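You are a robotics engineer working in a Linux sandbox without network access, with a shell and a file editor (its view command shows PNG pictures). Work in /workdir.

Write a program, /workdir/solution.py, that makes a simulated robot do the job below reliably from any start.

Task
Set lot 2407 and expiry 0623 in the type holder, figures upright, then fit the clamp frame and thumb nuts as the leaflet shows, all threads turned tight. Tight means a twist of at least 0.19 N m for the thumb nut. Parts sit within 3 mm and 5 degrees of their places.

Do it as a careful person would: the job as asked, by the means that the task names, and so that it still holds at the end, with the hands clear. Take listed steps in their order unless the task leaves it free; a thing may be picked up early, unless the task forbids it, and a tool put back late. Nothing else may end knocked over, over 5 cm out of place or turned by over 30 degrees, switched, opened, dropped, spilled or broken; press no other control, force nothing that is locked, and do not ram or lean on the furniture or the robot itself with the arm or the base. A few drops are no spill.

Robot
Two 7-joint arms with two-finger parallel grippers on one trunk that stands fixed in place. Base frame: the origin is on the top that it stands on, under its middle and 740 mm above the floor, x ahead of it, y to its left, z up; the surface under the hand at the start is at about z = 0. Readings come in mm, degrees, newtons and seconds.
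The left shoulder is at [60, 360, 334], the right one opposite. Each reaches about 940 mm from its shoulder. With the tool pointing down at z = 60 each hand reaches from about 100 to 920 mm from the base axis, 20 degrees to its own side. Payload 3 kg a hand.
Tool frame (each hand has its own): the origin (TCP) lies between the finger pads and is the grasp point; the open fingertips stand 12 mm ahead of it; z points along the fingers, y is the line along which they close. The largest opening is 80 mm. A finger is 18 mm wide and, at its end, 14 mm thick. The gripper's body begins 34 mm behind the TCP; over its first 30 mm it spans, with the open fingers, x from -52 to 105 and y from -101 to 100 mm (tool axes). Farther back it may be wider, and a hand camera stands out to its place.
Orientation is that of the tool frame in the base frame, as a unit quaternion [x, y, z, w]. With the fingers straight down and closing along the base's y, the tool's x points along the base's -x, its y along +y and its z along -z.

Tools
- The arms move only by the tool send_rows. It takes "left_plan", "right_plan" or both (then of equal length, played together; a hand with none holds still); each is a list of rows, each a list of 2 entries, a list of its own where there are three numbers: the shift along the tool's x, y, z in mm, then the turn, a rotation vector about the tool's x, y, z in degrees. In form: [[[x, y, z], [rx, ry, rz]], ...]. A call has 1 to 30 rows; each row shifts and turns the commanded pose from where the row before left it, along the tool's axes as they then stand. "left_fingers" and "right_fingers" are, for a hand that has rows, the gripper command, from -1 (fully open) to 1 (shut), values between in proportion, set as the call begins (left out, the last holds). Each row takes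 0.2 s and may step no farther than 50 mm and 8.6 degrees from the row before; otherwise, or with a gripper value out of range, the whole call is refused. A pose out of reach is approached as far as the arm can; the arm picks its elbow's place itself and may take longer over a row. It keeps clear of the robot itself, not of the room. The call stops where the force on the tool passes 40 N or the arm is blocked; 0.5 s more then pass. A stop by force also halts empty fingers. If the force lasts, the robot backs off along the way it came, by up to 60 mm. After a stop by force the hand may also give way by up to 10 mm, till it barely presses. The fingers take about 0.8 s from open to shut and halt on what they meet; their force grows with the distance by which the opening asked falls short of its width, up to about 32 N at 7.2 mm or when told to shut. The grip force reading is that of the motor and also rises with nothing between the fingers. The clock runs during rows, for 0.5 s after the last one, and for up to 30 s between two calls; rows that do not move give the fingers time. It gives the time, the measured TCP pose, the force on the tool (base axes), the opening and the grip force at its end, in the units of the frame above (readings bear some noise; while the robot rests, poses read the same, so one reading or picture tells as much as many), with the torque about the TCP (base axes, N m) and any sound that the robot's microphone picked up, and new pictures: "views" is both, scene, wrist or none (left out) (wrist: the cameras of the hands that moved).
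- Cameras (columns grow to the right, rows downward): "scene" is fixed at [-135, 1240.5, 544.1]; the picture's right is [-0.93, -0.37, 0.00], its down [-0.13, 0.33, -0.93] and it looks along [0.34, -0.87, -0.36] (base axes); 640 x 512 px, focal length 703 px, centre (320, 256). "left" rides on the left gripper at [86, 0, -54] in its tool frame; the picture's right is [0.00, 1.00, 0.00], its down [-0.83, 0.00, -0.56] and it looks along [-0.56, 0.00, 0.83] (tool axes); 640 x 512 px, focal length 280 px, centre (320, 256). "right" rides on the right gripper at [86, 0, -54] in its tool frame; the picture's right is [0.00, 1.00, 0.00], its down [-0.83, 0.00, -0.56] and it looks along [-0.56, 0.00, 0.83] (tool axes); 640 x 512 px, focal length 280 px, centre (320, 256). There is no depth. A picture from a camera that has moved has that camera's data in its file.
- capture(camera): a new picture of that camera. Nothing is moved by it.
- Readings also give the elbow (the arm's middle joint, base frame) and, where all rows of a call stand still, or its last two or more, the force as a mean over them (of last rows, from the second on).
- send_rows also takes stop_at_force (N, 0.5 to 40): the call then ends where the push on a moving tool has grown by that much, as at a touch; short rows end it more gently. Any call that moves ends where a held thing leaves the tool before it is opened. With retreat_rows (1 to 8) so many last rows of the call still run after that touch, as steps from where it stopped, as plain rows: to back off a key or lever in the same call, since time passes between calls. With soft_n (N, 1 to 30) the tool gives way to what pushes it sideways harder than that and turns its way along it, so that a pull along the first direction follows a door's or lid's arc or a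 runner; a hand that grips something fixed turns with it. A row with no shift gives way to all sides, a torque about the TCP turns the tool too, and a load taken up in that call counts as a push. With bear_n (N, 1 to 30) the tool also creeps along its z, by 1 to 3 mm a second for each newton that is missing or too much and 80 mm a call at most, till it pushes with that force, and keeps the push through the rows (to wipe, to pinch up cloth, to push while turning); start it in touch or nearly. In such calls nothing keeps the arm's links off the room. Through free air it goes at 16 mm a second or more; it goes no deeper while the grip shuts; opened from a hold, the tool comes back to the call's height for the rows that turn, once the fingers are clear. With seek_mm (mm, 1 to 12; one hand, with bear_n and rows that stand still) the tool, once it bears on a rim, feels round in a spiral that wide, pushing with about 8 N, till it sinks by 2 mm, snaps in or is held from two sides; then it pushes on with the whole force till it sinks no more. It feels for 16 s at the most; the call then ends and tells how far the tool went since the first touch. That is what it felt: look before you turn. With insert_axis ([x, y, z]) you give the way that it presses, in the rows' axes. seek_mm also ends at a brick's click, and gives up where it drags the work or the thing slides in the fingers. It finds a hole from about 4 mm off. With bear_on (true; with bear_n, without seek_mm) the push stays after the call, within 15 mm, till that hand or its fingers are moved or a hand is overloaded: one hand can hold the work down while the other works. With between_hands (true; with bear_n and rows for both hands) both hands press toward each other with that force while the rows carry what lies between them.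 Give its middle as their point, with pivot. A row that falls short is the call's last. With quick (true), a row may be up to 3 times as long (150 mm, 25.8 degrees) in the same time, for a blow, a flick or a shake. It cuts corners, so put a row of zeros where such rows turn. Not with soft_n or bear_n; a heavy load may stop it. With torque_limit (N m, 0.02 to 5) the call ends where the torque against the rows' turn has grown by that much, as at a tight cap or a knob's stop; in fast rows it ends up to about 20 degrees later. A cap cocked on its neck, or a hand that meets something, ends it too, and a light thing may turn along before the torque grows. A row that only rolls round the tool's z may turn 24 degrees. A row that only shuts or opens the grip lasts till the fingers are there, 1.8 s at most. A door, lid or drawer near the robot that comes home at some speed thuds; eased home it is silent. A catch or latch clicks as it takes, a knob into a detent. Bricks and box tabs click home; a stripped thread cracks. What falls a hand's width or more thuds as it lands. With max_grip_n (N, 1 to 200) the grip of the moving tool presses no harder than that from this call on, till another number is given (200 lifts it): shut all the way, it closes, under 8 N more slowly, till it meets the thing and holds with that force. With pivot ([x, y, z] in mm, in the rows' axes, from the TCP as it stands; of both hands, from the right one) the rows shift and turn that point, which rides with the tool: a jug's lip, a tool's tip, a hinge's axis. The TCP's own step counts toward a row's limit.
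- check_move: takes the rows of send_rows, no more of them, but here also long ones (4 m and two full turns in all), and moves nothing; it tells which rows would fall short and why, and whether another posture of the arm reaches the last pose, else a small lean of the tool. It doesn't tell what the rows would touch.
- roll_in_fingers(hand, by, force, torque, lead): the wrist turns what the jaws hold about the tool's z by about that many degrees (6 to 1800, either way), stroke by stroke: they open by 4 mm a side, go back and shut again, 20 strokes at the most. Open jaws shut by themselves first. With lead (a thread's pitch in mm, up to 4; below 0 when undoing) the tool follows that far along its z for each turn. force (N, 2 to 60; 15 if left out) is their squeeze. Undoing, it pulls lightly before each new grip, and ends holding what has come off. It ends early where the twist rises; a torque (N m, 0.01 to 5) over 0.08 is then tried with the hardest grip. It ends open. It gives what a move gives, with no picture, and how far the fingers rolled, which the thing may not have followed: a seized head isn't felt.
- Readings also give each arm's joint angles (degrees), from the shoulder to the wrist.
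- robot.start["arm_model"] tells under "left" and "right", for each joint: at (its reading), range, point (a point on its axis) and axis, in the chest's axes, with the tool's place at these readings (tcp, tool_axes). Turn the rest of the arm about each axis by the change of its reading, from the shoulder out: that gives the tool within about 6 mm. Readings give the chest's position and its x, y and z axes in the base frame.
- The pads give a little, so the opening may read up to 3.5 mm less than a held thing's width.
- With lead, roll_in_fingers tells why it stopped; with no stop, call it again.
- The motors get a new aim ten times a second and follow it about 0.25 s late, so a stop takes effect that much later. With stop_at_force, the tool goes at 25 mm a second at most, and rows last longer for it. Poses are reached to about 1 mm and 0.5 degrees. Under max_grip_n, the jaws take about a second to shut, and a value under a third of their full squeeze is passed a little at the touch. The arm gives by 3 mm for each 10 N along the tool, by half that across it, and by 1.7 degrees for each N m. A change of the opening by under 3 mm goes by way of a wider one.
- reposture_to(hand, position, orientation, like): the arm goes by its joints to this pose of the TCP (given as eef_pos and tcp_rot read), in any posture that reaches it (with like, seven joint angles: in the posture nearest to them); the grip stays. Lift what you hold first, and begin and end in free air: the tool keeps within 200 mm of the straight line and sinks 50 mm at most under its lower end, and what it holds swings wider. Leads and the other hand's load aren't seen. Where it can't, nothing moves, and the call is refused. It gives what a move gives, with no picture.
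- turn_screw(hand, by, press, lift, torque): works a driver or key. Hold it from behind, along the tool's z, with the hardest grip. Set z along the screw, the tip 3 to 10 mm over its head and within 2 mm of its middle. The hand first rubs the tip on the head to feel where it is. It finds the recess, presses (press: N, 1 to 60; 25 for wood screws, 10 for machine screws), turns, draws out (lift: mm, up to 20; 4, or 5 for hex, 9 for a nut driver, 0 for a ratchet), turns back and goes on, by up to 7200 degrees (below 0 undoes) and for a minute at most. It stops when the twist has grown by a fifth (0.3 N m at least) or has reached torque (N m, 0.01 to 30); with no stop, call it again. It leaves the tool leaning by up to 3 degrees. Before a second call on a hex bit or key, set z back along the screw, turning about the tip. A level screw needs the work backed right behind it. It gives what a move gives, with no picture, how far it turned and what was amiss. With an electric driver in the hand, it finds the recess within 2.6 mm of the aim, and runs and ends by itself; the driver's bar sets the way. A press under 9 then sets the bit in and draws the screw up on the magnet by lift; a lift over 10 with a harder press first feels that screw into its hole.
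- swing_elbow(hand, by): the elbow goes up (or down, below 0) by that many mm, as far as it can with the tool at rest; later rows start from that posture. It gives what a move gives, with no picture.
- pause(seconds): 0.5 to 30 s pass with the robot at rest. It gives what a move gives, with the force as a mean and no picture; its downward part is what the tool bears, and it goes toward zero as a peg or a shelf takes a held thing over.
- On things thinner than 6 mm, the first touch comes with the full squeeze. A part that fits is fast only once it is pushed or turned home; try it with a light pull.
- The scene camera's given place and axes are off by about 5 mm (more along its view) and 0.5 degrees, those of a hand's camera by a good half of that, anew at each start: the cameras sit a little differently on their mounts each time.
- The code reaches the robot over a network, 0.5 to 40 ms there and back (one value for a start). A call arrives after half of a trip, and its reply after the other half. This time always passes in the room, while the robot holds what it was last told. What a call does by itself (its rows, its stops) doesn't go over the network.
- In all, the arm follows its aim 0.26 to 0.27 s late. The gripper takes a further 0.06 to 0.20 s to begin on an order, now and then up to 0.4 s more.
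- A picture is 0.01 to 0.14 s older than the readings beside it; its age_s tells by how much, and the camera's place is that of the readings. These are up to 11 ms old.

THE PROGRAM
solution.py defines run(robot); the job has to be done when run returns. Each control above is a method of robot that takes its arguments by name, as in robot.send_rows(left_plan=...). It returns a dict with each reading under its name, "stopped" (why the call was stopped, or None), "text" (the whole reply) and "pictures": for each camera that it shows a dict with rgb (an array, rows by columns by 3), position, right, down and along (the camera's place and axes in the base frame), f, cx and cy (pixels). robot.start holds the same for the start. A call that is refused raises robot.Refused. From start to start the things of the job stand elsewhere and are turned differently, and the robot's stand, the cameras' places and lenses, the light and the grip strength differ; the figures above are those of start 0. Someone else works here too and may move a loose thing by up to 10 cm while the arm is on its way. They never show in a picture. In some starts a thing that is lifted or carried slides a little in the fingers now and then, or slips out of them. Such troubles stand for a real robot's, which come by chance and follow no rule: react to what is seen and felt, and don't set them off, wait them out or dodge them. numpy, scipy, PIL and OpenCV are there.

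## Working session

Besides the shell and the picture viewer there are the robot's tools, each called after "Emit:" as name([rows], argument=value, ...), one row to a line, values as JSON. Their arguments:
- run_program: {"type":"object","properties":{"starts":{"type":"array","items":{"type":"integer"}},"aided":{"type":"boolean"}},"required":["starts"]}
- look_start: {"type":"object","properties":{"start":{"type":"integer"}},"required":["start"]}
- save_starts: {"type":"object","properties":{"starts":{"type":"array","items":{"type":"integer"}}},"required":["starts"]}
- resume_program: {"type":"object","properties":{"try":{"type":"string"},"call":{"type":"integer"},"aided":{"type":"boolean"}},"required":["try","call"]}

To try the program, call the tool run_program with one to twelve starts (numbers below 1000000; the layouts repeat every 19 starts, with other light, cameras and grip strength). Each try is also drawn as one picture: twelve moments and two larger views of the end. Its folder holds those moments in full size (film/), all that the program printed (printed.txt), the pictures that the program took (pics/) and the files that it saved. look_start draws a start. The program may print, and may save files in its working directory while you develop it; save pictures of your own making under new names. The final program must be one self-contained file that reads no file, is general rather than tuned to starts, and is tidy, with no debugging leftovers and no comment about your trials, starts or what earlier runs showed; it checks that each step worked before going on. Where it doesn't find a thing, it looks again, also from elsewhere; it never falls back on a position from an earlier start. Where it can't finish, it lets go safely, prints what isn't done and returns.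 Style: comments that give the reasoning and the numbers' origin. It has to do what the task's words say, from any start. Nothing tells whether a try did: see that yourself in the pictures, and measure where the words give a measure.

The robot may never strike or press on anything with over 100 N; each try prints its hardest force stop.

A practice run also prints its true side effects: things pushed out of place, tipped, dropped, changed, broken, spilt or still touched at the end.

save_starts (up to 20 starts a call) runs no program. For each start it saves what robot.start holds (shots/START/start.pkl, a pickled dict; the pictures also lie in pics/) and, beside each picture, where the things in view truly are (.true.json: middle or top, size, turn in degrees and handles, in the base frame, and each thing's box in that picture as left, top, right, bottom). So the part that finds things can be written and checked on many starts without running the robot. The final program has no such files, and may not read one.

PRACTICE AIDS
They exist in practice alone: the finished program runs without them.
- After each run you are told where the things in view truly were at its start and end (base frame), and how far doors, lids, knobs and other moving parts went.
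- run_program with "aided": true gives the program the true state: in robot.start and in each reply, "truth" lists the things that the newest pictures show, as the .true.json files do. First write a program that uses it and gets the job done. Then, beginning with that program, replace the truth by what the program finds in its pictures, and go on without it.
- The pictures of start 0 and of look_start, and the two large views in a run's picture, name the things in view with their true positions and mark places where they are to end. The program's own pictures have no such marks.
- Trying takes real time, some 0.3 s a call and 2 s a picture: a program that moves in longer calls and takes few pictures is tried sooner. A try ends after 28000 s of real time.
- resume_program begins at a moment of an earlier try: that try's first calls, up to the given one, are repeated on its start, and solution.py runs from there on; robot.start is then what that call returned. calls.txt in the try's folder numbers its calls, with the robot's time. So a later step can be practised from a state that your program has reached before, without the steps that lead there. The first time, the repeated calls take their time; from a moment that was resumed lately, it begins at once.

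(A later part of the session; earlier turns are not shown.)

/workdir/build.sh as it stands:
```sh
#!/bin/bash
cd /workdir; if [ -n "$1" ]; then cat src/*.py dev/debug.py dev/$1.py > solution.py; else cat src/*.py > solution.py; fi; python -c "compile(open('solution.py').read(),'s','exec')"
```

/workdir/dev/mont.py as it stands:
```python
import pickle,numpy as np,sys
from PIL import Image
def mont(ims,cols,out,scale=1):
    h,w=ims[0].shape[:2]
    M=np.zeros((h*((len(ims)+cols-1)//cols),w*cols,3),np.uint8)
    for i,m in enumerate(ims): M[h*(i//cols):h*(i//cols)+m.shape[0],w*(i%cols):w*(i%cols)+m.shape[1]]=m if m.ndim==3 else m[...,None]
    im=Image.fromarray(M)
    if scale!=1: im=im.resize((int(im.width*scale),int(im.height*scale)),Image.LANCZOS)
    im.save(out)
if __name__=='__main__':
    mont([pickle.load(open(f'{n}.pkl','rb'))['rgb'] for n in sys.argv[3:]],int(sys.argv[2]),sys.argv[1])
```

```bash
cd /workdir && cat src/60_rig.py src/70_grips.py
```

```text
# ---------------------------------------------------------------------------
# Moving the arms. One arm works at a time while the other is parked.
# ---------------------------------------------------------------------------

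STILL = [[0, 0, 0], [0, 0, 0]]
TRAVEL_GAP = 18.0  # kept between a travelling hand or its load and the things on the table


class Trouble(Exception):
    """A step did not work; the caller looks again and tries anew."""


class Rig:
    def __init__(self, robot, room):
        self.robot, self.reading = robot, robot.start
        self.room = room  # returns the boxes of everything on the table
        self.mounts = {hand: NOMINAL_MOUNT for hand in HANDS}
        # Rows add to the commanded pose, and the measured one scatters round that by 0.5 mm.
        # Correcting from the measured pose would double the scatter, so the commands are tallied.
        self.aims = {hand: self.pose(hand) for hand in HANDS}
        self.active = None
        self.load = None  # boxes of what the active hand holds, in its tool frame

    # Readings

    def pose(self, hand):
        return Pose(self.reading[f'{hand}_eef_pos'], Rotation.from_quat(self.reading[f'{hand}_tcp_rot']).as_matrix())

    def joints(self, hand):
        return np.array(self.reading[f'{hand}_joint angles'], float)

    def opening(self, hand):
        return float(self.reading[f'{hand}_finger_gap'])

    def call(self, control, arm, **arguments):
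        """Runs a control that moves one arm; returns why it was stopped, or None."""
        try:
            self.reading = getattr(self.robot, control)(**arguments)
        except self.robot.Refused as refusal:
            raise Trouble(f'{control} was refused: {refusal}') from None
        self.aims[arm] = self.pose(arm)
        return self.reading['stopped']

    def expect(self, hand, aim):
        if norm(aim.p - self.pose(hand).p) < 3 and norm(rotvec(aim.R.T @ self.pose(hand).R)) < 2:
            self.aims[hand] = aim

    # Straight moves

    def send(self, hand, rows, opening=None, **options):
        if opening is not None:
            options[f'{hand}_fingers'] = float(np.clip(1 - 2 * opening / OPEN, -1, 1))
        aim = self.aims[hand]
        for shift, spin in rows:
            aim = aim @ Pose(shift, turn(spin))
        stopped = self.call('send_rows', hand, **{f'{hand}_plan': rows}, **options)
        if 'bear_n' in options:
            aim = Pose((*aim.p[:2], self.pose(hand).p[2]), aim.R)
        if not stopped and 'seek_mm' not in options:
            self.expect(hand, aim)
        return stopped

    @staticmethod
    def rows(start, goal, step, turn_step=6.0):
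        """Equal rows that take the tool straight from start to goal."""
        shift, spin = goal.p - start.p, rotvec(start.R.T @ goal.R)
        n = max(1, int(np.ceil(max(norm(shift) / step, norm(spin) / turn_step))))
        return [[(shift @ start.R @ turn(spin * i / n) / n).tolist(), (spin / n).tolist()] for i in range(n)]

    def line(self, hand, goal, step=20.0):
        """Moves straight to goal by `step` a row."""
        rows = self.rows(self.aims[hand], goal, step)
        for i in range(0, len(rows), 30):
            stopped = self.send(hand, rows[i:i + 30])
            if stopped:
                raise Trouble(stopped)

    def feel(self, hand, goal, last, force):
        """Goes straight to goal, the last millimetres slowly and only till the push grows by `force`.

        A stop takes effect 0.25 s late: at 1.25 mm a row that is 1.5 mm, or 5 N more.
        Returns whether it met something.
        """
        way = self.aims[hand].p - goal.p
        if norm(way) > last + 2:
            self.line(hand, goal.shifted(last * unit(way)), 8)
        rows = self.rows(self.aims[hand], goal, 1.25)
        return any(self.send(hand, rows[i:i + 30], stop_at_force=force) for i in range(0, len(rows), 30))

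    def passable(self, hand, goals):
        """Whether the robot says it can follow straight lines through these poses."""
        poses = [self.pose(hand)] + goals
        rows = [self.rows(a, b, 4000, 360)[0] for a, b in zip(poses, poses[1:])]
        return 'fall short' not in self.robot.check_move(**{f'{hand}_plan': rows})['text']

    def set_fingers(self, hand, opening, **options):
        # Still rows give the fingers their 0.8 s for the full stroke and up to 0.4 s to begin.
        rows = 3 + int(abs(opening - self.opening(hand)) / 20)
        return self.send(hand, [STILL] * rows, opening, **options)

    def photograph(self, hand):
        """A picture with the arm at rest, so that it belongs to the pose read beside it."""
        self.send(hand, [STILL] * 2, views='wrist')
        return View(self.reading['pictures'][hand], hand, self.pose(hand), self.opening(hand), self.mounts)

    # Choosing postures

    def outline(self, opening):
        """The gripper with whatever it holds."""
        return Boxes.join([hand_boxes(opening)] + ([self.load] if self.load else []))

    @staticmethod
    def link_gap(hand, q, room):
        balls = forward(hand, q)[2][:, MOVING_BALLS]
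        return (room.distance(balls).min(-1) - BALL_RADII[MOVING_BALLS]).min(1)

    def posture_for(self, hand, poses, near=None):
        """(cost, joints) of the best posture at the first pose that leads on through the others."""
        room, onward, q = self.room(), None, None
        for pose in reversed(poses):
            later, q = q, postures(hand, pose)
            if not len(q):
                return None
            q = q[np.argsort(strain(q))[:90]]
            gap = self_gap(hand, q, PARKED)
            cost = strain(q) + 3 * (np.maximum(SELF_GAP_EASY - gap, 0) / (SELF_GAP_EASY - SELF_GAP)) ** 2
            if onward is not None:
                change = abs(q[:, None] - later).max(-1)
                cost = cost + np.where(change < 35, onward + (change / 25) ** 2, np.inf).min(1)
            keep = (gap > SELF_GAP) & (self.link_gap(hand, q, room) > 3) & np.isfinite(cost)
            if not keep.any():
                return None
            q, onward = q[keep], cost[keep]
        cost = onward / len(poses)
        if near is not None:
            cost = cost + abs(q - near) @ vec(1, 1, 1, 1, 1, 1, 0.4) / 500
        return cost.min(), q[cost.argmin()]

    def effort(self, hand, poses):
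        """Like posture_for, but counting the way there from where the arms are now."""
        found = self.posture_for(hand, poses, self.joints(hand) if hand == self.active else PARKED)
        return found and (found[0] + 0.4 * (hand != self.active), found[1])

    # Travelling by the joints

    def sweep_is_clear(self, hand, q0, q1, room):
        t = np.linspace(0, 1, 3 + int(abs(q1 - q0).max() / 5))[:, None]
        q = q0 + t * (q1 - q0)
        p, R, _ = forward(hand, q)
        along = unit(p[-1] - p[0])
        nearest = p[0] + np.clip((p - p[0]) @ along, 0, norm(p[-1] - p[0]))[:, None] * along
        # reposture_to takes a way of its own once the tool strays 200 mm or sinks 50 mm.
        if norm(p - nearest, axis=1).max() > 160 or p[:, 2].min() < min(p[0, 2], p[-1, 2]) - 35:
            return False
        for gaps, wanted in ((self.outline(self.opening(hand)).gap(p, R, room), TRAVEL_GAP),
                             (self.link_gap(hand, q, room), TRAVEL_GAP),
                             (self_gap(hand, q, self.joints(other_hand(hand))), 40.0)):
            if gaps.min() < min(wanted, gaps[0] - 1, gaps[-1] - 1):
                return False
        return True

    def route(self, hand, q0, q1, room, depth=3):
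        """Postures that lead from q0 to q1, by way of the open air over the table's middle."""
        if self.sweep_is_clear(hand, q0, q1, room):
            return [q1]
        middle = (q0 + q1) / 2
        p, R, _ = forward(hand, middle)
        hub = vec(340, 130 * SIDE[hand], 340)
        for share in (0.2, 0.5, 1.0)[:3 * (depth > 0)]:
            via = Pose(p + share * (hub - p), R)
            q = postures(hand, via)
            if not len(q) or self.outline(self.opening(hand)).gap(via.p[None], R[None], room)[0] < TRAVEL_GAP:
                continue
            q = q[np.argsort(norm(q - middle, axis=1) + 20 * strain(q))[:25]]
            q = q[self_gap(hand, q, self.joints(other_hand(hand))) > 42]
            first = len(q) and self.route(hand, q0, q[0], room, depth - 1)
            second = first and self.route(hand, q[0], q1, room, depth - 1)
            if second:
                return first + second
        return None

    def travel(self, hand, goal, parking=False):
        """Takes an arm to a posture, after parking the other arm."""
        if self.active not in (None, hand):
            self.travel(self.active, PARKED, parking=True)
        self.active = hand
        way = self.route(hand, self.joints(hand), goal, self.room())
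        if not way:
            raise Trouble('no clear way for the arm')
        for q in way:
            self.hop(hand, q)
        if parking:
            self.active = None

    def hop(self, hand, q, splits=3):
        """One sweep of the joints. A refused sweep is halved, till a straight line is much the same."""
        p, R, _ = forward(hand, q)
        try:
            stopped = self.call('reposture_to', hand, hand=hand, position=p.tolist(),
                                orientation=Rotation.from_matrix(R).as_quat().tolist(), like=q.tolist())
            self.expect(hand, Pose(p, R))
        except Trouble:
            here = self.pose(hand)
            if norm(p - here.p) > 90 or norm(rotvec(here.R.T @ R)) > 45:
                if not splits:
                    raise
                self.hop(hand, (self.joints(hand) + q) / 2, splits - 1)
                return self.hop(hand, q, splits - 1)
            if not self.passable(hand, [Pose(p, R)]):
                raise
            return self.line(hand, Pose(p, R), 30)
        if stopped:
            raise Trouble(stopped)

    def withdraw(self):
        """From the start poses, which may be just over the leaflet: up and back, then park."""
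        for hand in HANDS:
            start = self.pose(hand)
            self.line(hand, Pose((start.p[0] - 40, start.p[1], max(start.p[2], 340) + 60), start.R), 40)
        for hand in HANDS:
            self.travel(hand, PARKED, parking=True)

    def rise(self, hand, height):
        """Straight up, till all of the gripper and its load is at that height."""
        lowest = self.outline(self.opening(hand)).at(self.aims[hand]).corners()[:, 2].min()
        if lowest < height - 1:
            self.line(hand, self.aims[hand].shifted((height - lowest) * Z), 12)

    # Looking

    def look(self, target, distance, wish, hands=HANDS, opening=OPEN):
        """Photographs a point from the reachable camera pose that best suits wish(yaw, lean, sight).

        wish gives a cost, or None to rule the pose out. Returns None where there is no such pose.
        """
        room, options = self.room(), []
        for yaw, lean in product(range(-180, 180, 15), (-20, -10, 0, 10, 20, 34, 45)):
            camera = Pose((0, 0, 0), down(yaw, lean)) @ NOMINAL_MOUNT
            sight = camera.R[:, 2]
            cost = wish(yaw, lean, sight)
            if cost is not None:
                options.append((cost, Pose(target - distance * sight - camera.p, down(yaw, lean))))
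        options.sort(key=lambda option: option[0])
        gaps = hand_boxes(opening).gap(np.array([o.p for _, o in options]), np.array([o.R for _, o in options]), room)
        found = []
        for (cost, pose), gap in zip(options, gaps):
            if len(found) >= 8 or found and cost > min(f[0] for f in found):
                break
            if gap > TRAVEL_GAP:
                efforts = [(self.effort(hand, [pose]), hand) for hand in hands]
                found += [(cost + e[0], hand, e[1]) for e, hand in efforts if e]
        for _, hand, q in sorted(found, key=lambda f: f[0])[:4]:
            try:
                self.travel(hand, q)
                if abs(self.opening(hand) - opening) > 3:
                    self.set_fingers(hand, opening)
                return self.photograph(hand)
            except Trouble:
                continue
        return None


def facing(yaw_wanted, lean_wanted):
    """A wish for Rig.look: this way of holding the hand, or the nearest that can be had."""
    return lambda yaw, lean, sight: abs(wrap(yaw - yaw_wanted)) / 25 + abs(lean - lean_wanted) / 12


# ---------------------------------------------------------------------------
# Ways to hold a part.
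# ---------------------------------------------------------------------------

# Pairs of opposite faces: a pose midway between them with y across, their half sizes along that
# pose's x and z, their distance, and how far down its z the fingertips may go. The first pair is
# the one by which the part is fitted. Across a type's head the tips must stay off its shoulders.
FACES = {
    'type': [(flat_pose(0, 0, 19, 90), vec(7, 7), 16.0, -5.5), (flat_pose(0, 0, 15, 0), vec(8, 11), 14.0, -np.inf)],
    'nut': [(flat_pose(0, 0, 12.5, yaw), vec(3, 5.5), 26.0, -np.inf) for yaw in range(0, 180, 15)],
    'frame': [(flat_pose(0, 0, 4, 90), vec(9, 4), 36.0, -np.inf)],
}
PAD = np.array([(x, 0, z) for x in np.arange(-8, 9, 2) for z in np.arange(-5, 12, 2)], float)  # 18 mm square
PAD_MIDDLE = PAD.mean(0)
TIP_CORNERS = np.array([(s * FINGER_HALF_WIDTH, 0, FINGERTIP) for s in (-1, 1)])
FLOOR_GAP = 1.5  # between the gripper and what a part rests on


class Grip:
    def __init__(self, tool, centre, width, cost):
        self.tool = tool  # the tool's pose in the part's frame
        self.centre = centre  # the point between the gripped faces, likewise
        self.width, self.cost = width, cost


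def grips(kind, poses, fitting):
    """Grips that suit a part resting in each of these poses; for fitting, only those straight from above."""
    found = []
    floors = [SHAPES[kind].at(pose).corners()[:, 2].min() for pose in poses]
    offsets = np.array([(x, 0, z) for x in np.arange(-14, 14.1, 1) for z in np.arange(-14, 14.1, 0.5)])
    for face, half, width, lowest in FACES[kind][:1] if fitting and kind == 'type' else FACES[kind]:
        if any(abs(pose.R[2] @ face.R[:, 1]) > 0.14 for pose in poses):
            continue  # the fingers have to close level
        corners = hand_boxes(width + 16).corners()
        for yaw, lean in product((0, 180), (0,) if fitting else range(-180, 180, 5)):
            R = down(yaw, lean)
            tools = [pose @ face @ Pose((0, 0, 0), R) for pose in poses]
            if any(tool.R[2, 2] > -0.45 for tool in tools):
                continue
            tcp = offsets - R @ PAD_MIDDLE
            clear = tcp[:, 2] + (TIP_CORNERS @ R[2]).min() >= lowest
            for pose, tool, floor in zip(poses, tools, floors):
                clear &= (pose @ face)(tcp)[:, 2] + (corners @ tool.R[2]).min() >= floor + FLOOR_GAP
            tcp = tcp[clear]
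            touching = (abs((tcp[:, None] + PAD @ R.T)[..., ::2]) < half + 0.01).all(-1).sum(1) / half.prod()
            merit = np.minimum(touching, 1) - 0.03 * norm(offsets[clear], axis=1)
            if len(tcp) and touching[merit.argmax()] > 0.3:
                slant = max(angle_between(tool.R[:, 2], -Z) for tool in tools)
                found.append(Grip(face @ Pose(tcp[merit.argmax()], R), face.p, width, 2 * (1 - merit.max()) + slant / 40))
    return found


class Rest:
    """A way to put a part down: it is let go tipped by `tilt` about an axis, and rocks from there into `pose`."""

    def __init__(self, kind, pose, axis=0, tilt=0):
        self.pose, self.cost = pose, abs(tilt) / 15
        tipped, corners = Pose((0, 0, 0), rot(axis, tilt)) @ pose, SHAPES[kind].corners()
        edge = corners[tipped(corners)[:, 2].argmin()]
        self.let_go = tipped.shifted(pose(edge) * (1, 1, 0) - tipped(edge))


def rests(kind, R, tilts):
    pose = resting(SHAPES[kind], R, MIDDLES[kind])
    return [Rest(kind, pose)] + [Rest(kind, pose, axis, s * tilt) for axis, tilt in tilts for s in (-1, 1)]


# Near the table the hand can only swing through about 85 degrees, so parts are let go a little
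# short of upright. A type would topple beyond 28 degrees about x or 40 about y, a nut beyond 31.
UPRIGHT = {'type': rests('type', np.eye(3), ((0, 10), (0, 19), (1, 20), (1, 30))),
           'nut': rests('nut', np.eye(3), ((0, 10), (0, 20))),
           'frame': rests('frame', np.eye(3), ())}
# The halfway house for a part that is upside down.
ON_ITS_SIDE = {'type': rests('type', rot(0, 90), ((0, 25),)) + rests('type', rot(0, -90), ((0, 25),)),
               'nut': rests('nut', rot(0, 90), ((0, 16),)),
               'frame': []}
```

```bash
cd /workdir && cat src/80_job.py
```

```text
# ---------------------------------------------------------------------------
# Looking round, and taking parts up and putting them down.
# ---------------------------------------------------------------------------

STAND_OFF = 55.0  # from here the camera sees a part whole, ahead of the fingertips
CARRY_HEIGHT = STUD_TOP + TRAVEL_GAP + 6  # of a carried part's underside

# Places to photograph, as (x, y, lean of the hand); the right hand takes their mirror images.
OVERVIEW = ((480, 380, 15), (480, 110, 15), (225, 70, 34), (260, 330, 34))
OUTSKIRTS = ((540, 500, 20), (330, 540, 34), (150, 540, 34), (110, 140, 25), (380, 130, 34))


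def backed(pose, by):
    return pose @ Pose((0, 0, -by))


def rolled(pose, degrees):
    return pose @ Pose((0, 0, 0), rot(2, degrees))


class Worker:
    def __init__(self, robot):
        self.scene = Scene()
        self.rig = Rig(robot, self.scene.room)
        self.held = None  # the part in the fingers
        self.grip = None  # how it was taken
        self.inside = None  # its pose in the tool frame
        self.scene_of_work = None  # where to look first after a trouble
        self.searches = 0

    @property
    def hand(self):
        return self.rig.active

    # Finding things

    def look(self, target, distance, wish, hands=HANDS):
        view = self.rig.look(target, distance, wish, hands)
        return [view] if view else []

    def photograph(self):
        return self.scene.prepare(self.rig.photograph(self.hand))

    def overview(self):
        """Pictures of the whole table, each time from other places. At 285 mm a pixel is a millimetre."""
        places, shift = (OVERVIEW, OUTSKIRTS)[self.searches % 2], (0, 45, -45)[self.searches // 2 % 3]
        self.searches += 1
        views = []
        for hand in sorted(HANDS, key=lambda hand: hand != self.hand):
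            for x, y, lean in places:
                views += self.look(vec(x, SIDE[hand] * y + shift, 0), 285, facing(shift, lean), (hand,))
        return views

    def search(self):
        self.scene.update([self.scene.prepare(view) for view in self.overview()])

    def review(self, place):
        """Looks at a place from two sides, from far enough to take in 150 mm round it."""
        views = self.look(place, 230, lambda yaw, lean, sight: abs(lean - 25) / 12)
        for first in views[:1]:
            views += self.look(place, 200, lambda yaw, lean, sight: abs(angle_between(sight, first.camera.R[:, 2]) - 35) / 8 + abs(lean - 10) / 20)
        self.scene.update([self.scene.prepare(view) for view in views])

    # Planning

    @staticmethod
    def room_for(tool, grip, room, openings):
        """(opening, cost) of the widest of these openings with which the hand can come in to a pose."""
        way = [backed(tool, d) for d in (0, 10, 25, 40, STAND_OFF)]
        for cost, extra in enumerate(openings):
            gaps = hand_boxes(grip.width + extra).gap(np.array([w.p for w in way]), np.array([w.R for w in way]), room)
            if gaps.min() > FLOOR_GAP - 0.6:
                return grip.width + extra, 0.7 * cost
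        return None

    def pick_options(self, part, candidates, pose=None):
        """(cost, hand, grip, opening, joints at the stand-off) for the grips that can be taken, best first."""
        room, options = self.scene.room(part), []
        for grip in sorted(candidates, key=lambda grip: grip.cost):
            if len(options) >= 12 and grip.cost > min(o[0] for o in options):
                break
            tool = (pose or part.pose) @ grip.tool
            fits = self.room_for(tool, grip, room, (16, 10, 6))
            for hand in HANDS if fits else ():
                effort = self.rig.effort(hand, [backed(tool, STAND_OFF), tool])
                if effort:
                    options.append((grip.cost + fits[1] + effort[0], hand, grip, fits[0], effort[1]))
        return sorted(options, key=lambda option: option[0])

    def plan_fitting(self, part, goals, stroke):
        """The best way to pick a part up and, with the same grip, fit it in one of the goal poses and roll it."""
        best, costs = None, {}
        if part.upright:
            for cost, hand, grip, opening, q in self.pick_options(part, grips(part.kind, [part.pose, goals[0]], True)):
                for goal in goals:
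                    tool = goal @ grip.tool
                    key = hand, round(tool.yaw / 5)
                    if key not in costs:
                        costs[key] = self.rig.posture_for(hand, [backed(tool, 45)] + [rolled(tool, a) for a in range(0, stroke + 1, 24)])
                    if costs[key] and (best is None or cost + costs[key][0] < best[0]):
                        best = (cost + costs[key][0], hand, grip, opening, q, goal)
        return best

    def plan_moving(self, part, towards):
        """The best way to pick a part up and put it down upright on a free spot.

        Failing that, it is laid where it can be stood up from: on its side, or just as it lies now.
        """
        as_it_lies = Rest(part.kind, resting(SHAPES[part.kind], part.pose.R, MIDDLES[part.kind]))
        for choice in (UPRIGHT[part.kind], ON_ITS_SIDE[part.kind] + [as_it_lies]):
            plans = []
            for rest in choice:
                next_grips = None if choice is UPRIGHT[part.kind] else self.righting_grips(part.kind, rest.pose)
                options = self.pick_options(part, grips(part.kind, [part.pose, rest.let_go], False))
                for cost, hand, grip, opening, q in options[:6]:
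                    if not plans or rest.cost + cost < min(plan[0] for plan in plans):
                        place = self.plan_putting(part, hand, grip, rest, towards, next_grips)
                        if place:
                            plans.append((rest.cost + cost + place[0], hand, grip, opening, q, place[1], rest))
            if plans:
                return min(plans, key=lambda plan: plan[0])
        return None

    @staticmethod
    def righting_grips(kind, pose):
        found = [grip for rest in UPRIGHT[kind] for grip in grips(kind, [pose, rest.let_go], False)]
        return sorted(found, key=lambda grip: grip.cost)[:4]

    def plan_putting(self, part, hand, grip, rest, towards, next_grips):
        """(cost, pose) of the best free spot and heading at which this hand can put a part down.

        With next_grips, only where one of these can be taken afterwards.
        """
        room, best, spots = self.scene.room(part), None, self.scene.free_spots(part, towards)
        standing = room.above(1)
        for spot_cost, spot in spots:
            cost = spot_cost - spots[0][0]
            if best and cost >= best[0]:
                break
            for place in (flat_pose(*spot, yaw) for yaw in range(0, 360, 30)):
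                goal = place @ rest.let_go
                tool = goal @ grip.tool
                found = (SHAPES[part.kind].gap(goal.p[None], goal.R[None], standing)[0] > 10
                         and self.room_for(tool, grip, room, (16,))
                         and self.rig.posture_for(hand, [backed(tool, STAND_OFF), tool]))
                if found and (not best or cost + found[0] < best[0]):
                    if next_grips is None or self.pick_options(part, next_grips, place @ rest.pose):
                        best = (cost + found[0], place)
        return best

    # Handling

    def pick(self, part, hand, grip, opening, q):
        rig, scene = self.rig, self.scene
        self.scene_of_work = part.middle
        rig.travel(hand, q)
        rig.set_fingers(hand, opening)
        view, figure, planned = self.photograph(), part.figure, part.pose
        if not scene.confirm(part, [view]):
            scene.parts.remove(part)
            raise Trouble(f'the {part.kind} is not where it was')
        if part.kind == 'type' and scene.read(part, [view]):
            reversed_ = part.pose.R[:, 0] @ planned.R[:, 0] < 0
            if figure is not None and (part.figure != figure or reversed_ and figure != '0'):
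                raise Trouble('the figure reads differently from close by')
            if reversed_:
                part.pose, part.figure = part.pose @ HALF_TURN, figure
        tool = part.pose @ grip.tool
        if rig.feel(hand, tool, 18, 6) and norm(rig.pose(hand).p - tool.p) > 3:
            scene.parts.remove(part)
            raise Trouble('the fingers met something on their way in')
        rig.send(hand, [STILL] * 6, 0)
        log('gripped', rig.opening(hand), rig.reading[f'{hand}_grasp_force'], tool.inverse()(rig.pose(hand).p))
        scene.parts.remove(part)
        self.grip = grip
        if not self.grip_is_true():
            rig.set_fingers(hand, opening)
            raise Trouble(f'the fingers did not close on the {part.kind} as they should')
        # The pads square the part up and centre it between them; along them it stays where it was.
        inside = grip.tool.inverse()
        error = (rig.pose(hand).inverse() @ part.pose)(grip.centre) - inside(grip.centre)
        self.hold(part, inside.shifted(error * (1, 0, 1)))
        rig.rise(hand, CARRY_HEIGHT)
        self.check_grip()

    def hold(self, part, inside):
        self.held, self.inside = part, inside
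        self.rig.load = SHAPES[part.kind].at(inside)

    def grip_is_true(self):
        # The pads give by up to 3.5 mm.
        return -4.5 < self.rig.opening(self.hand) - self.grip.width < 1.5

    def check_grip(self):
        if not self.grip_is_true():
            raise Trouble(f'the {self.held.kind} has slipped')

    def carry(self, goal, aside=0, stroke=0):
        """Takes the held part to over a goal pose, in a posture that lets the hand go down and roll there."""
        rig, tool = self.rig, goal @ self.inside.inverse()
        lowest = rig.outline(rig.opening(self.hand)).at(tool).corners()[:, 2].min()
        way = [tool.shifted(aside + (CARRY_HEIGHT - lowest) * Z)] + [rolled(tool, a) for a in range(0, stroke + 1, 24)]
        found = rig.posture_for(self.hand, way, rig.joints(self.hand))
        if not found:
            raise Trouble('the place is out of reach')
        rig.travel(self.hand, found[1])

    def inspect(self):
        """Looks how far the held part has slid along the pads. False if it can't be made out."""
        view = self.photograph()
        leeway = np.concatenate([abs(view.tool.R) @ vec(3, 0.3, 3), vec(0.1, 0.1, 0.1)])
        fits = [self.scene.refine(self.held.kind, [view], view.tool @ self.inside, leeway, reaches=reaches)
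                for reaches in ((3, 2, 1, 0.7), (8, 5, 3, 2, 1, 0.7))]
        quality, pose = fits[int(fits[1][0] > fits[0][0] + 0.04)]
        seen = view.tool.inverse() @ pose
        log('in hand', vec(*[f[0] for f in fits]), seen(self.grip.centre) - self.inside(self.grip.centre), self.rig.opening(self.hand))
        if quality > GOOD_FIT[self.held.kind]:
            self.hold(self.held, seen)
        return quality > GOOD_FIT[self.held.kind]

    def height_over(self, goal):
        """How far the held part is above its goal pose."""
        offset = goal.inverse()((self.rig.pose(self.hand) @ self.inside).p)
        log('   offset', offset)
        return offset[2]

    def release(self, pose):
        """Lets the held part go, taking it to be at this pose, and backs off."""
        rig, part = self.rig, self.held
        rig.set_fingers(self.hand, max(self.grip.width, rig.opening(self.hand)) + 10)
        self.held = rig.load = None
        part.pose = pose
        self.scene.parts.append(part)
        self.scene_of_work = part.middle
        rig.line(self.hand, backed(rig.aims[self.hand], STAND_OFF), 10)

    def put_down(self, goal, comes_to_rest):
        rig, part = self.rig, self.held
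        self.carry(goal)
        unsure = 0 if self.inspect() else 15
        tool = goal @ self.inside.inverse()
        rig.line(self.hand, tool.shifted(35 * Z), 12)
        rig.feel(self.hand, tool.shifted(-4 * Z), 12 + unsure, 3)
        self.height_over(goal)
        self.release(comes_to_rest)
        view = self.photograph()
        if not self.scene.confirm(part, [view]):
            raise Trouble(f'the {part.kind} is not as it was put down')
        if part.kind == 'type':
            self.scene.read(part, [view])

    def move(self, part, towards):
        self.scene_of_work = part.middle
        plan = self.plan_moving(part, towards)
        log('move plan', part.kind, part.figure, part.middle, part.pose.R[:, 2], plan and (round(plan[0], 1), plan[1], plan[2].width, plan[5].p, [round(angle_between((p @ plan[2].tool).R[:, 2], -Z)) for p in (part.pose, plan[5] @ plan[6].let_go)], round(angle_between(plan[6].let_go.R[:, 2], Z))))
        if not plan:
            raise Trouble(f'there is no way to take hold of the {part.kind}')
        self.pick(part, *plan[1:5])
        place, rest = plan[5:]
        self.put_down(place @ rest.let_go, place @ rest.pose)

    def get_clear(self):
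        """Leaves the working hand empty and up in the air."""
        rig = self.rig
        if self.hand is None:
            return
        if self.held and rig.opening(self.hand) < 4:
            self.held = rig.load = None
            self.scene_of_work = rig.pose(self.hand).p * (1, 1, 0)
        rig.rise(self.hand, CARRY_HEIGHT)
        if self.held:
            self.put_down(self.held.pose, self.held.pose)

    def recover(self):
        """After a trouble: gets clear and looks what has become of things. Further troubles may come of it."""
        for _ in range(3):
            try:
                self.get_clear()
                if self.scene_of_work is not None:
                    self.review(self.scene_of_work)
                return
            except Trouble as trouble:
                log('TROUBLE in recovery:', trouble)
                continue
```

```bash
cd /workdir && cat src/90_steps.py; cat dev/debug.py dev/full.py dev/ed.py dev/dv.py
```

```text
# ---------------------------------------------------------------------------
# The steps of the leaflet.
# ---------------------------------------------------------------------------

CODE = '2407' + '0623'
TRIES = 10  # for any one step; standing a part up or looking for it counts as a try

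STROKE = 120  # degrees that the wrist turns a nut in one grip
PITCH = 1.0  # M6
# Twists in N m. A nut runs down with under 0.05. The pads slip on its knurl at 0.3 to 0.4.
SEATING_TWIST, FINAL_TWIST, PROOF_TWIST = 0.15, 0.4, 0.24


class Job(Worker):
    def __init__(self, robot):
        super().__init__(robot)
        self.steps = {'withdrawing the hands': self.withdraw, 'finding the type holder': self.survey}
        self.steps.update({self.type_step(slot): partial(self.set_type, slot) for slot in range(len(CODE))})
        self.steps.update({'proofreading the code': self.proofread, 'the clamp frame': self.fit_frame,
                           'the thumb nut at the LOT end': partial(self.fit_nut, STUDS_Y[0]),
                           'the thumb nut at the EXP end': partial(self.fit_nut, STUDS_Y[1])})
        self.done = set()
        self.types = {}  # by pocket
        self.first_views = []

    @staticmethod
    def type_step(slot):
        return f'figure {CODE[slot]} in pocket {slot + 1}'

    def undone(self):
        return [name for name in self.steps if name not in self.done]

    def work(self):
        """Always takes the first step that is not done. A step returns True once it has checked its result."""
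        tries = dict.fromkeys(self.steps, TRIES)
        while self.undone() and tries[self.undone()[0]]:
            name = self.undone()[0]
            tries[name] -= 1
            log('==', name)
            try:
                if self.steps[name]():
                    self.done.add(name)
            except Trouble as trouble:
                print(f'{name}: {trouble}')
                log('TROUBLE', trouble)
                self.recover()

    def finish(self):
        """Leaves the hands empty and clear."""
        for _ in range(3):
            try:
                self.get_clear()
                if self.hand:
                    self.rig.travel(self.hand, PARKED, parking=True)
                return
            except Trouble as trouble:
                print(f'parking: {trouble}')

    def withdraw(self):
        self.rig.withdraw()
        return True

    def survey(self):
        scene, views = self.scene, self.first_views
        views += self.overview()
        if not scene.find_leaflet(views) and self.searches < 2:
            return False
        for view in views:
            scene.prepare(view)
        if not scene.find_holder(views):
            return False
        self.calibrate(views)
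        scene.fixed['holder'] = HOLDER.at(scene.holder)
        scene.find_board(views)
        scene.find_spares(views)
        scene.update(views)
        del scene.fixed['unknown']
        log('PARTS', scene.holder.p, scene.holder.yaw, *[f'\n  {p.kind} {p.figure} {p.middle} {p.pose.R[:, 2]}' for p in scene.parts])
        return True

    def calibrate(self, earlier):
        """Fits each camera's mount, and the holder's pose, to the pockets seen from three sides.

        The mounts are some 3 mm off the data sheet, and a type has 0.45 mm of play in its pocket.
        """
        scene, views, poses = self.scene, {}, []
        for hand in sorted(HANDS, key=lambda hand: hand != self.hand):
            views[hand] = [view for view in earlier if view.hand == hand]
            for y, yaw, lean in ((50, 0, 20), (0, -90 * SIDE[hand], 0), (-50, 180, 10)):
                views[hand] += map(scene.prepare, self.look(scene.holder((0, y, BLOCK_TOP)), 150, facing(yaw, lean), (hand,)))
            pose, self.rig.mounts[hand], quality = fit_edges(
                views[hand], 'grey', lambda view, pose: POCKET_EDGES, scene.holder, vec(10, 10, 0.01, 0.01, 0.01, 3),
                (7, 5, 3, 1.5, 1, 1), 0.02, hand)
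            log('calibrated', hand, pose.p, round(pose.yaw, 2), round(quality, 2))
            if quality < 0.6:
                raise Trouble(f'the {hand} camera could not be calibrated')
            poses.append(pose)
        scene.holder = flat_pose(*(poses[0].p + poses[1].p)[:2] / 2, 0, heading(poses[0].R[:, 0] + poses[1].R[:, 0]))

    def fetch(self, parts, goals, stroke=0):
        """Picks up one of the parts, for the one of the goal poses that is returned.

        Where something else has to be done first, that is done and None is returned.
        """
        scene = self.scene
        in_the_way = [part for part in scene.loose() if scene.on_block(part)]
        if not parts:
            self.search()
            return None
        plans = [(plan, part) for part in parts if in_the_way in ([], [part])
                 for plan in [self.plan_fitting(part, goals, stroke)] if plan]
        log('fit plans', *[f'{plan[0]:.1f} {plan[1]} {part.middle.round()}' for plan, part in plans])
        if not plans:
            self.move((in_the_way or sorted(parts, key=lambda part: not part.upright))[0], goals[0].p)
            return None
        plan, part = min(plans, key=lambda p: p[0][0] + norm(p[1].middle - goals[0].p) / 400)
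        self.pick(part, *plan[1:5])
        return plan[5]

    def seat(self, goal, depth, slack, stroke=0):
        """Brings the held part over its place and presses it the last `depth` mm, less `slack`, into it."""
        rig, hand, kind = self.rig, self.hand, self.held.kind
        for _ in range(2):
            # Beside the block the part is seen against the table, not against the types already set.
            self.carry(goal, self.scene.holder.R @ vec(30, 0, 0), stroke)
            if not self.inspect() or not self.grip_is_true():
                raise Trouble(f'the {kind} has shifted in the fingers')
            tool = goal @ self.inside.inverse()
            for height in (depth + 14, depth + 3):
                rig.line(hand, tool.shifted(height * Z), 8)
            self.height_over(goal)
            rig.send(hand, [STILL] * 10, bear_n=8)
            for radius in (2.5, 4.5):
                if self.height_over(goal) > slack and self.grip_is_true():
                    rig.send(hand, [STILL] * 6, bear_n=8, seek_mm=radius)
            self.check_grip()
            if self.height_over(goal) < slack:
                return
            rig.rise(hand, CARRY_HEIGHT)
        raise Trouble(f'the {kind} does not go into its place')

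    def check_placed(self, part, goal, views):
        """Whether the pictures show a part in its place; if they don't, it counts as loose."""
        part.placed = self.scene.sits_at(part, goal, views)
        if not part.placed:
            self.scene_of_work = part.middle
            raise Trouble(f'the {part.kind} is not seen in its place')

    def set_type(self, slot):
        scene, figure, pocket = self.scene, CODE[slot], self.scene.pocket(slot)
        types = [part for part in scene.loose('type') if part.figure == figure]
        unread = [part for part in scene.loose('type') if part.figure is None and not scene.in_board(part)]
        if unread and not types:
            if not unread[0].upright:
                self.move(unread[0], pocket.p)
                return False
            self.review(unread[0].middle)
            return False
        # A nought is the same either way up.
        goal = self.fetch(types, [pocket, pocket @ HALF_TURN][:1 + (figure == '0')])
        if not goal:
            return False
        part = self.types[slot] = self.held
        self.seat(goal, BLOCK_TOP - POCKET_FLOOR, 3)
        self.release(goal)
        self.check_placed(part, goal, [self.photograph()])
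        return True

    def proofread(self):
        """Reads the whole code again before the frame locks it in."""
        scene = self.scene
        self.scene_of_work = scene.holder.p
        views = [scene.prepare(view) for y in (45, -45) for view in self.look(scene.holder((0, y, 48)), 140, facing(0, 25))]
        if not views:
            raise Trouble('the holder cannot be looked at')
        for slot, part in self.types.items():
            pocket = scene.pocket(slot)
            part.placed = (scene.sits_at(part, part.pose, views) and scene.read(part, views) and part.figure == CODE[slot]
                           and (part.figure == '0' or part.pose.R[:, 0] @ pocket.R[:, 0] > 0))
            if not part.placed:
                self.done.discard(self.type_step(slot))
        if not all(part.placed for part in self.types.values()):
            raise Trouble('the code does not read as it should')
        return True

    def fit_frame(self):
        seat = self.scene.holder.shifted(BLOCK_TOP * Z)
        goal = self.fetch(self.scene.loose('frame'), [seat, seat @ HALF_TURN])
        if not goal:
            return False
        part = self.held
        self.seat(goal, STUD_TOP - BLOCK_TOP, 2)
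        self.release(goal)
        self.check_placed(part, goal, [self.photograph()])
        return True

    def fit_nut(self, y):
        seat = self.scene.holder @ Pose((0, y, BLOCK_TOP + FRAME_THICKNESS))
        goal = self.fetch(self.scene.loose('nut'), [rolled(seat, yaw) for yaw in range(0, 360, 30)], STROKE)
        if not goal:
            return False
        part, thread = self.held, STUD_TOP - seat.p[2]
        # The stud's tip goes 1.5 mm into the nut before the thread takes.
        self.seat(goal, thread, thread - 0.5, STROKE)
        self.screw_down(goal)
        self.release(goal)
        self.check_placed(part, goal, [self.photograph()])
        return True

    def turn_nut(self, pivot, degrees, step, twist):
        """Grips, and turns clockwise about a vertical line. Returns (angle turned, whether the twist stopped it)."""
        rig, hand = self.rig, self.hand
        start = rig.aims[hand]
        poses = [start] + [flat_pose(*pivot[:2], -PITCH * a / 360, -a) @ start.shifted(-pivot * (1, 1, 0))
                           for a in np.arange(step, degrees + 1, step)]
        rows = [rig.rows(a, b, 50, 8.6)[0] for a, b in zip(poses, poses[1:])]
        stopped = rig.send(hand, [STILL] + rows, 0, torque_limit=twist)
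        log('   turn', round(wrap(start.yaw - rig.pose(hand).yaw)), rig.pose(hand).p, rig.reading[f'{hand}_ft_force'], rig.reading[f'{hand}_wrist_torque'], rig.opening(hand))
        self.check_grip()
        return wrap(start.yaw - rig.pose(hand).yaw), bool(stopped) and 'torque' in stopped

    def turn_back(self, goal):
        """Opens by 4.5 mm a side and goes back for the next stroke."""
        rig, hand = self.rig, self.hand
        back = wrap(rig.aims[hand].yaw - goal.yaw)
        count = 1 + int(abs(back) / 24)
        rows = [[[0, 0, 0], [0, 0, back / count]]] * count + rig.rows(rolled(rig.aims[hand], back), goal, 5)
        stopped = rig.send(hand, [STILL] + rows, self.grip.width + 9)
        if stopped:
            raise Trouble(stopped)

    def screw_down(self, goal):
        """Runs the held nut down its stud and tightens it, stroke by stroke."""
        rig, hand = self.rig, self.hand
        start, turned = rig.aims[hand], 0.0
        pivot = (start @ self.inside).p
        lowest = (goal @ self.grip.tool).p[2]

        def stroke(degrees, step, twist):
            nonlocal pivot, turned
            if turned:
                self.turn_back(Pose((*goal.p[:2], max(start.p[2] - PITCH * turned / 360, lowest)), down(heading(-start.R[:, 0]))))
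                pivot = goal.p
            angle, firm = self.turn_nut(pivot, degrees, step, twist)
            turned += max(angle, 10)
            return firm

        # Six turns bring it down on the frame; nine leave room for a late start of the thread.
        while turned < 9 * 360:
            if stroke(STROKE, 8, SEATING_TWIST):
                for _ in range(2):
                    stroke(48, 6, FINAL_TWIST)
                if stroke(48, 4, PROOF_TWIST):
                    log('   tight after', turned)
                    return
        self.release(goal)
        raise Trouble('the nut does not come tight')


def run(robot):
    job = Job(robot)
    try:
        job.work()
    finally:
        job.finish()
    print('Not done: ' + '; '.join(job.undone()) if job.undone() else 'The code is set, the frame is on and both nuts are tight.')


# ---- dev only ----
import pickle, time, sys, traceback
np.set_printoptions(suppress=True, precision=2, linewidth=200)
_LOG = open('log.txt', 'w', buffering=1); _N = [0]; _VIEWS = []
def log(*a): print(*a, file=_LOG)
def instrument(job, verbose=False):
    rig = job.rig; call = rig.call; photo = rig.photograph
    def logged(control, arm, **a):
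        try: r = call(control, arm, **a)
        except Trouble as e: log('REFUSED', control, rig.joints(a.get('hand', rig.active)).round(), np.round(a.get('like', 0)), str(e)[:150]); raise
        _N[0] += 1
        if r or any(k in a for k in ('seek_mm', 'by')):
            h = arm; extra = {k: v for k, v in a.items() if 'plan' not in k}
            text = ' '.join(l for l in rig.reading['text'].split('\n') if not l.startswith(('left', 'right', 'chest', 't:', 'truth')))
            text = text.replace('the commanded pose is now the measured one', 'C=M')
            log(f"#{_N[0]} t{rig.reading['t']}", control, extra, 'p', rig.pose(h).p, 'F', np.array(rig.reading[f'{h}_ft_force']), 'T', np.array(rig.reading[f'{h}_wrist_torque']), 'gap', rig.opening(h), '|', text[:420])
        return r
    def photograph(hand):
        v = photo(hand)
        _VIEWS.append(dict(tag=str(_N[0]), png=cv2.imencode('.png', v.rgb)[1], hand=hand, p=v.tool.p, R=v.tool.R, opening=v.opening, truth=rig.reading.get('truth')))
        log(f'#{_N[0]} photo {len(_VIEWS) - 1} {hand} t{rig.reading["t"]}')
        return v
    rig.call, rig.photograph = logged, photograph
def dump(job, name):
    sc = job.scene; P = lambda p: p and (p.p, p.R)
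    pickle.dump(dict(n=_N[0], mounts={h: P(m) for h, m in job.rig.mounts.items()}, active=job.rig.active, holder=P(sc.holder), board=P(sc.board),
                     fixed={k: (b.c, b.R, b.h) for k, b in sc.fixed.items()}, parts=[(p.kind, P(p.pose), p.figure, p.placed) for p in sc.parts]), open(f'state_{name}.pkl', 'wb'))
    log(f'#{_N[0]} STATE {name}')
def restore(job, path):
    d = pickle.load(open(path, 'rb')); sc = job.scene; P = lambda p: p and Pose(*p)
    job.rig.mounts.update({h: P(m) for h, m in d['mounts'].items()}); job.rig.active = d['active']; sc.holder, sc.board = P(d['holder']), P(d['board'])
    sc.fixed = {k: Boxes(*b) for k, b in d['fixed'].items()}; _N[0] = d['n']
    for kind, pose, figure, placed in d['parts']: sc.parts.append(Part(kind, P(pose), figure)); sc.parts[-1].placed = placed
def finish(job):
    pickle.dump(_VIEWS, open('views.pkl', 'wb')); log('cpu', time.process_time())
def run(robot):
    job = Job(robot); instrument(job)
    try:
        job.work(); job.finish()
    except Exception: log(traceback.format_exc()); print('EXCEPTION')
    log('UNDONE', job.undone()); print('undone', job.undone())
    finish(job)
def edit(path,*pairs):
    path=path if path.startswith('/') else '/workdir/src/'+path
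    s=open(path).read()
    for a,b in pairs:
        if isinstance(a,tuple):
            i=s.index(a[0]); s=s[:i]+b+(s[s.index(a[1],i):] if a[1] else '')
        else:
            assert s.count(a)==1,(s.count(a),a)
            s=s.replace(a,b)
    open(path,'w').write(s)
import pickle,glob,sys,os
for _f in sorted(glob.glob('/workdir/src/*.py')): exec(compile(open(_f).read(),_f,'exec'))
from mont import mont
np.set_printoptions(suppress=True,precision=2,linewidth=200)
def load(run):
    d='/workdir/runs/'+run; mounts={h:NOMINAL_MOUNT for h in HANDS}; out=[]
    for r in pickle.load(open(d+'/views.pkl','rb')):
        v=View(dict(rgb=cv2.imdecode(r['png'],1),f=280.,cx=320.,cy=256.),r['hand'],Pose(r['p'],r['R']),r['opening'],mounts); v.tag=r['tag']; v.truth=r.get('truth'); out.append(v)
    return out

RUNS=['009_start0']+[f'010_start{i}' for i in (3,5,10,11,13,16,17)]
def truth(V,tags=('survey',)):
    T={}
    for v in V:
        if v.tag in tags:
            for t in v.truth: T[(t['name'],round(t['centre'][0]/8),round(t['centre'][1]/8))]=t
    return list(T.values())
def crop(v,c,half=40,zoom=4,draw=(),img=None):
    px=v.project(c).round(); im=v.rgb if img is None else np.clip(np.repeat(img[...,None],3,2),0,255).astype(np.uint8)
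    M=np.array([[zoom,0,-zoom*(px[0]-half)],[0,zoom,-zoom*(px[1]-half)]],float)
    out=cv2.warpAffine(np.ascontiguousarray(im),M,(2*half*zoom,)*2,flags=cv2.INTER_CUBIC)
    for pts,col in draw:
        for q in (v.project(pts)@M[:,:2].T+M[:,2]).reshape(-1,2): cv2.circle(out,tuple(int(round(k)) for k in np.clip(q,-1e4,1e4)),1,col,-1)
    return out
def log(*a): pass
def calibrated(run):
    """views of a full run, with mounts refitted from its first views"""
    V=load(run); f=f'/tmp/cal2_{run}.pkl'
    import re
    text=open(f'/workdir/runs/{run}/log.txt').read()
    m=re.search(r'PARTS \[(.*?)\] (\S+)',text); H=flat_pose(*map(float,m[1].split()),float(m[2]))
    n=len(re.findall(r' photo ',text[:m.start()]))
    if not os.path.exists(f):
        d={}
        for hand in HANDS:
            _,mm,q=fit_edges([v for v in V[:n] if v.hand==hand],'grey',lambda v,p:POCKET_EDGES,H,vec(10,10,.01,.01,.01,3),(7,5,3,1.5,1,1),0.02,hand); d[hand]=(mm.p,mm.R)
        pickle.dump(d,open(f,'wb'))
    for h,m in pickle.load(open(f,'rb')).items(): V[0].mounts[h]=Pose(*m)
    return V,H,n
def wire(boxes,n=12):
    c=boxes.corners().reshape(-1,8,3); t=np.linspace(0,1,n)[:,None]
    return np.concatenate([b[i]+t*(b[i^k]-b[i]) for b in c for i in range(8) for k in (1,2,4) if i<i^k])
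class FakeRobot:
    def __init__(s):
        s.start={}
        for h in HANDS:
            p,R,_=forward(h,PARKED); s.start.update({f'{h}_eef_pos':p,f'{h}_tcp_rot':Rotation.from_matrix(R).as_quat(),f'{h}_joint angles':PARKED,f'{h}_finger_gap':80})
def fake_job(i):
    """a Job whose scene holds layout i's true fixed things"""
    import layouts
    job=Job(FakeRobot()); sc=job.scene; del sc.fixed['unknown']; T=layouts.things(i)
    for t in T:
        P=flat_pose(*t['centre'][:2],0,t['yaw']+90)
        if t['name']=='type board': sc.board=P; sc.fixed['board']=BOARD.at(P); sc.holder=P@Pose((-105,-275,0)); sc.fixed['holder']=HOLDER.at(sc.holder)
        if t['name']=='code leaflet': sc.fixed['leaflet']=LEAFLET.at(P@Pose((-68,0,0)))
        if t['name']=='blue clamp frame': sc.parts.append(Part('frame',P.shifted(14*Z)))
        if 'figure' in t['name'] and t['tilt']<5: sc.parts.append(Part('type',P.shifted((t['centre'][2]-14)*Z)))
        if t['name']=='thumb nut': sc.parts.append(Part('nut',P))
    return job,T
```

```bash
cd /workdir; ./build.sh full; cat dev/layouts.py; nproc; free -g
```

```text
from dv import *
import json
def things(i):
    T={}
    for f in glob.glob(f'/workdir/shots/{i}/pics/*.true.json'):
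        d=json.load(open(f)); d=d if isinstance(d,list) else d.get('things',d)
        for t in d:
            if 'centre' in t: T[(t['name'],tuple(t['centre']))]=t
    return list(T.values())
if __name__=='__main__':
  ims=[]
  for i in range(19):
    im=np.full((290,480,3),235,np.uint8); P=lambda p:(np.stack([240-p[...,1]*.37,270-p[...,0]*.37],-1)).astype(np.int32)
    def box(c,s,yaw,col,fill=True):
        q=flat_pose(c[0],c[1],0,yaw)(np.array([[1,1,0],[1,-1,0],[-1,-1,0],[-1,1,0]])*vec(*s)/2)
        cv2.fillConvexPoly(im,P(q),col) if fill else cv2.polylines(im,[P(q)],1,col)
    for c,r in (((60,360),73),((60,-360),73),((-27,0),40)): cv2.circle(im,tuple(map(int,P(vec(*c)))),int(r*.37),(120,120,120),-1)
    for t in sorted(things(i),key=lambda t:-t['size'][0]):
        n=t['name']; col=(200,150,0) if 'figure' in n else (0,0,255) if 'clamp' in n else (0,160,0) if 'nut' in n else (170,170,170)
        if t.get('tilt',0)>20: col=(255,0,0)
        if 'brush' in n or 'magn' in n: col=(120,0,120)
        box(t['centre'],t['size'],t['yaw'],col)
        if n=='type board':
            H=flat_pose(*t['centre'][:2],0,t['yaw']+90)@Pose((-105,-275,0)); box(H((-12,0,0)),(80,296,0),H.yaw,(0,0,0),False)
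    cv2.putText(im,str(i),(4,18),0,.6,(0,0,0),2); im[:,-1]=0; im[-1]=0; ims.append(im)
  mont(ims,4,'/tmp/v/a.png')
2
               total        used        free      shared  buff/cache   available
Mem:               3           0           3           0           0           3
Swap:              0           0           0
```

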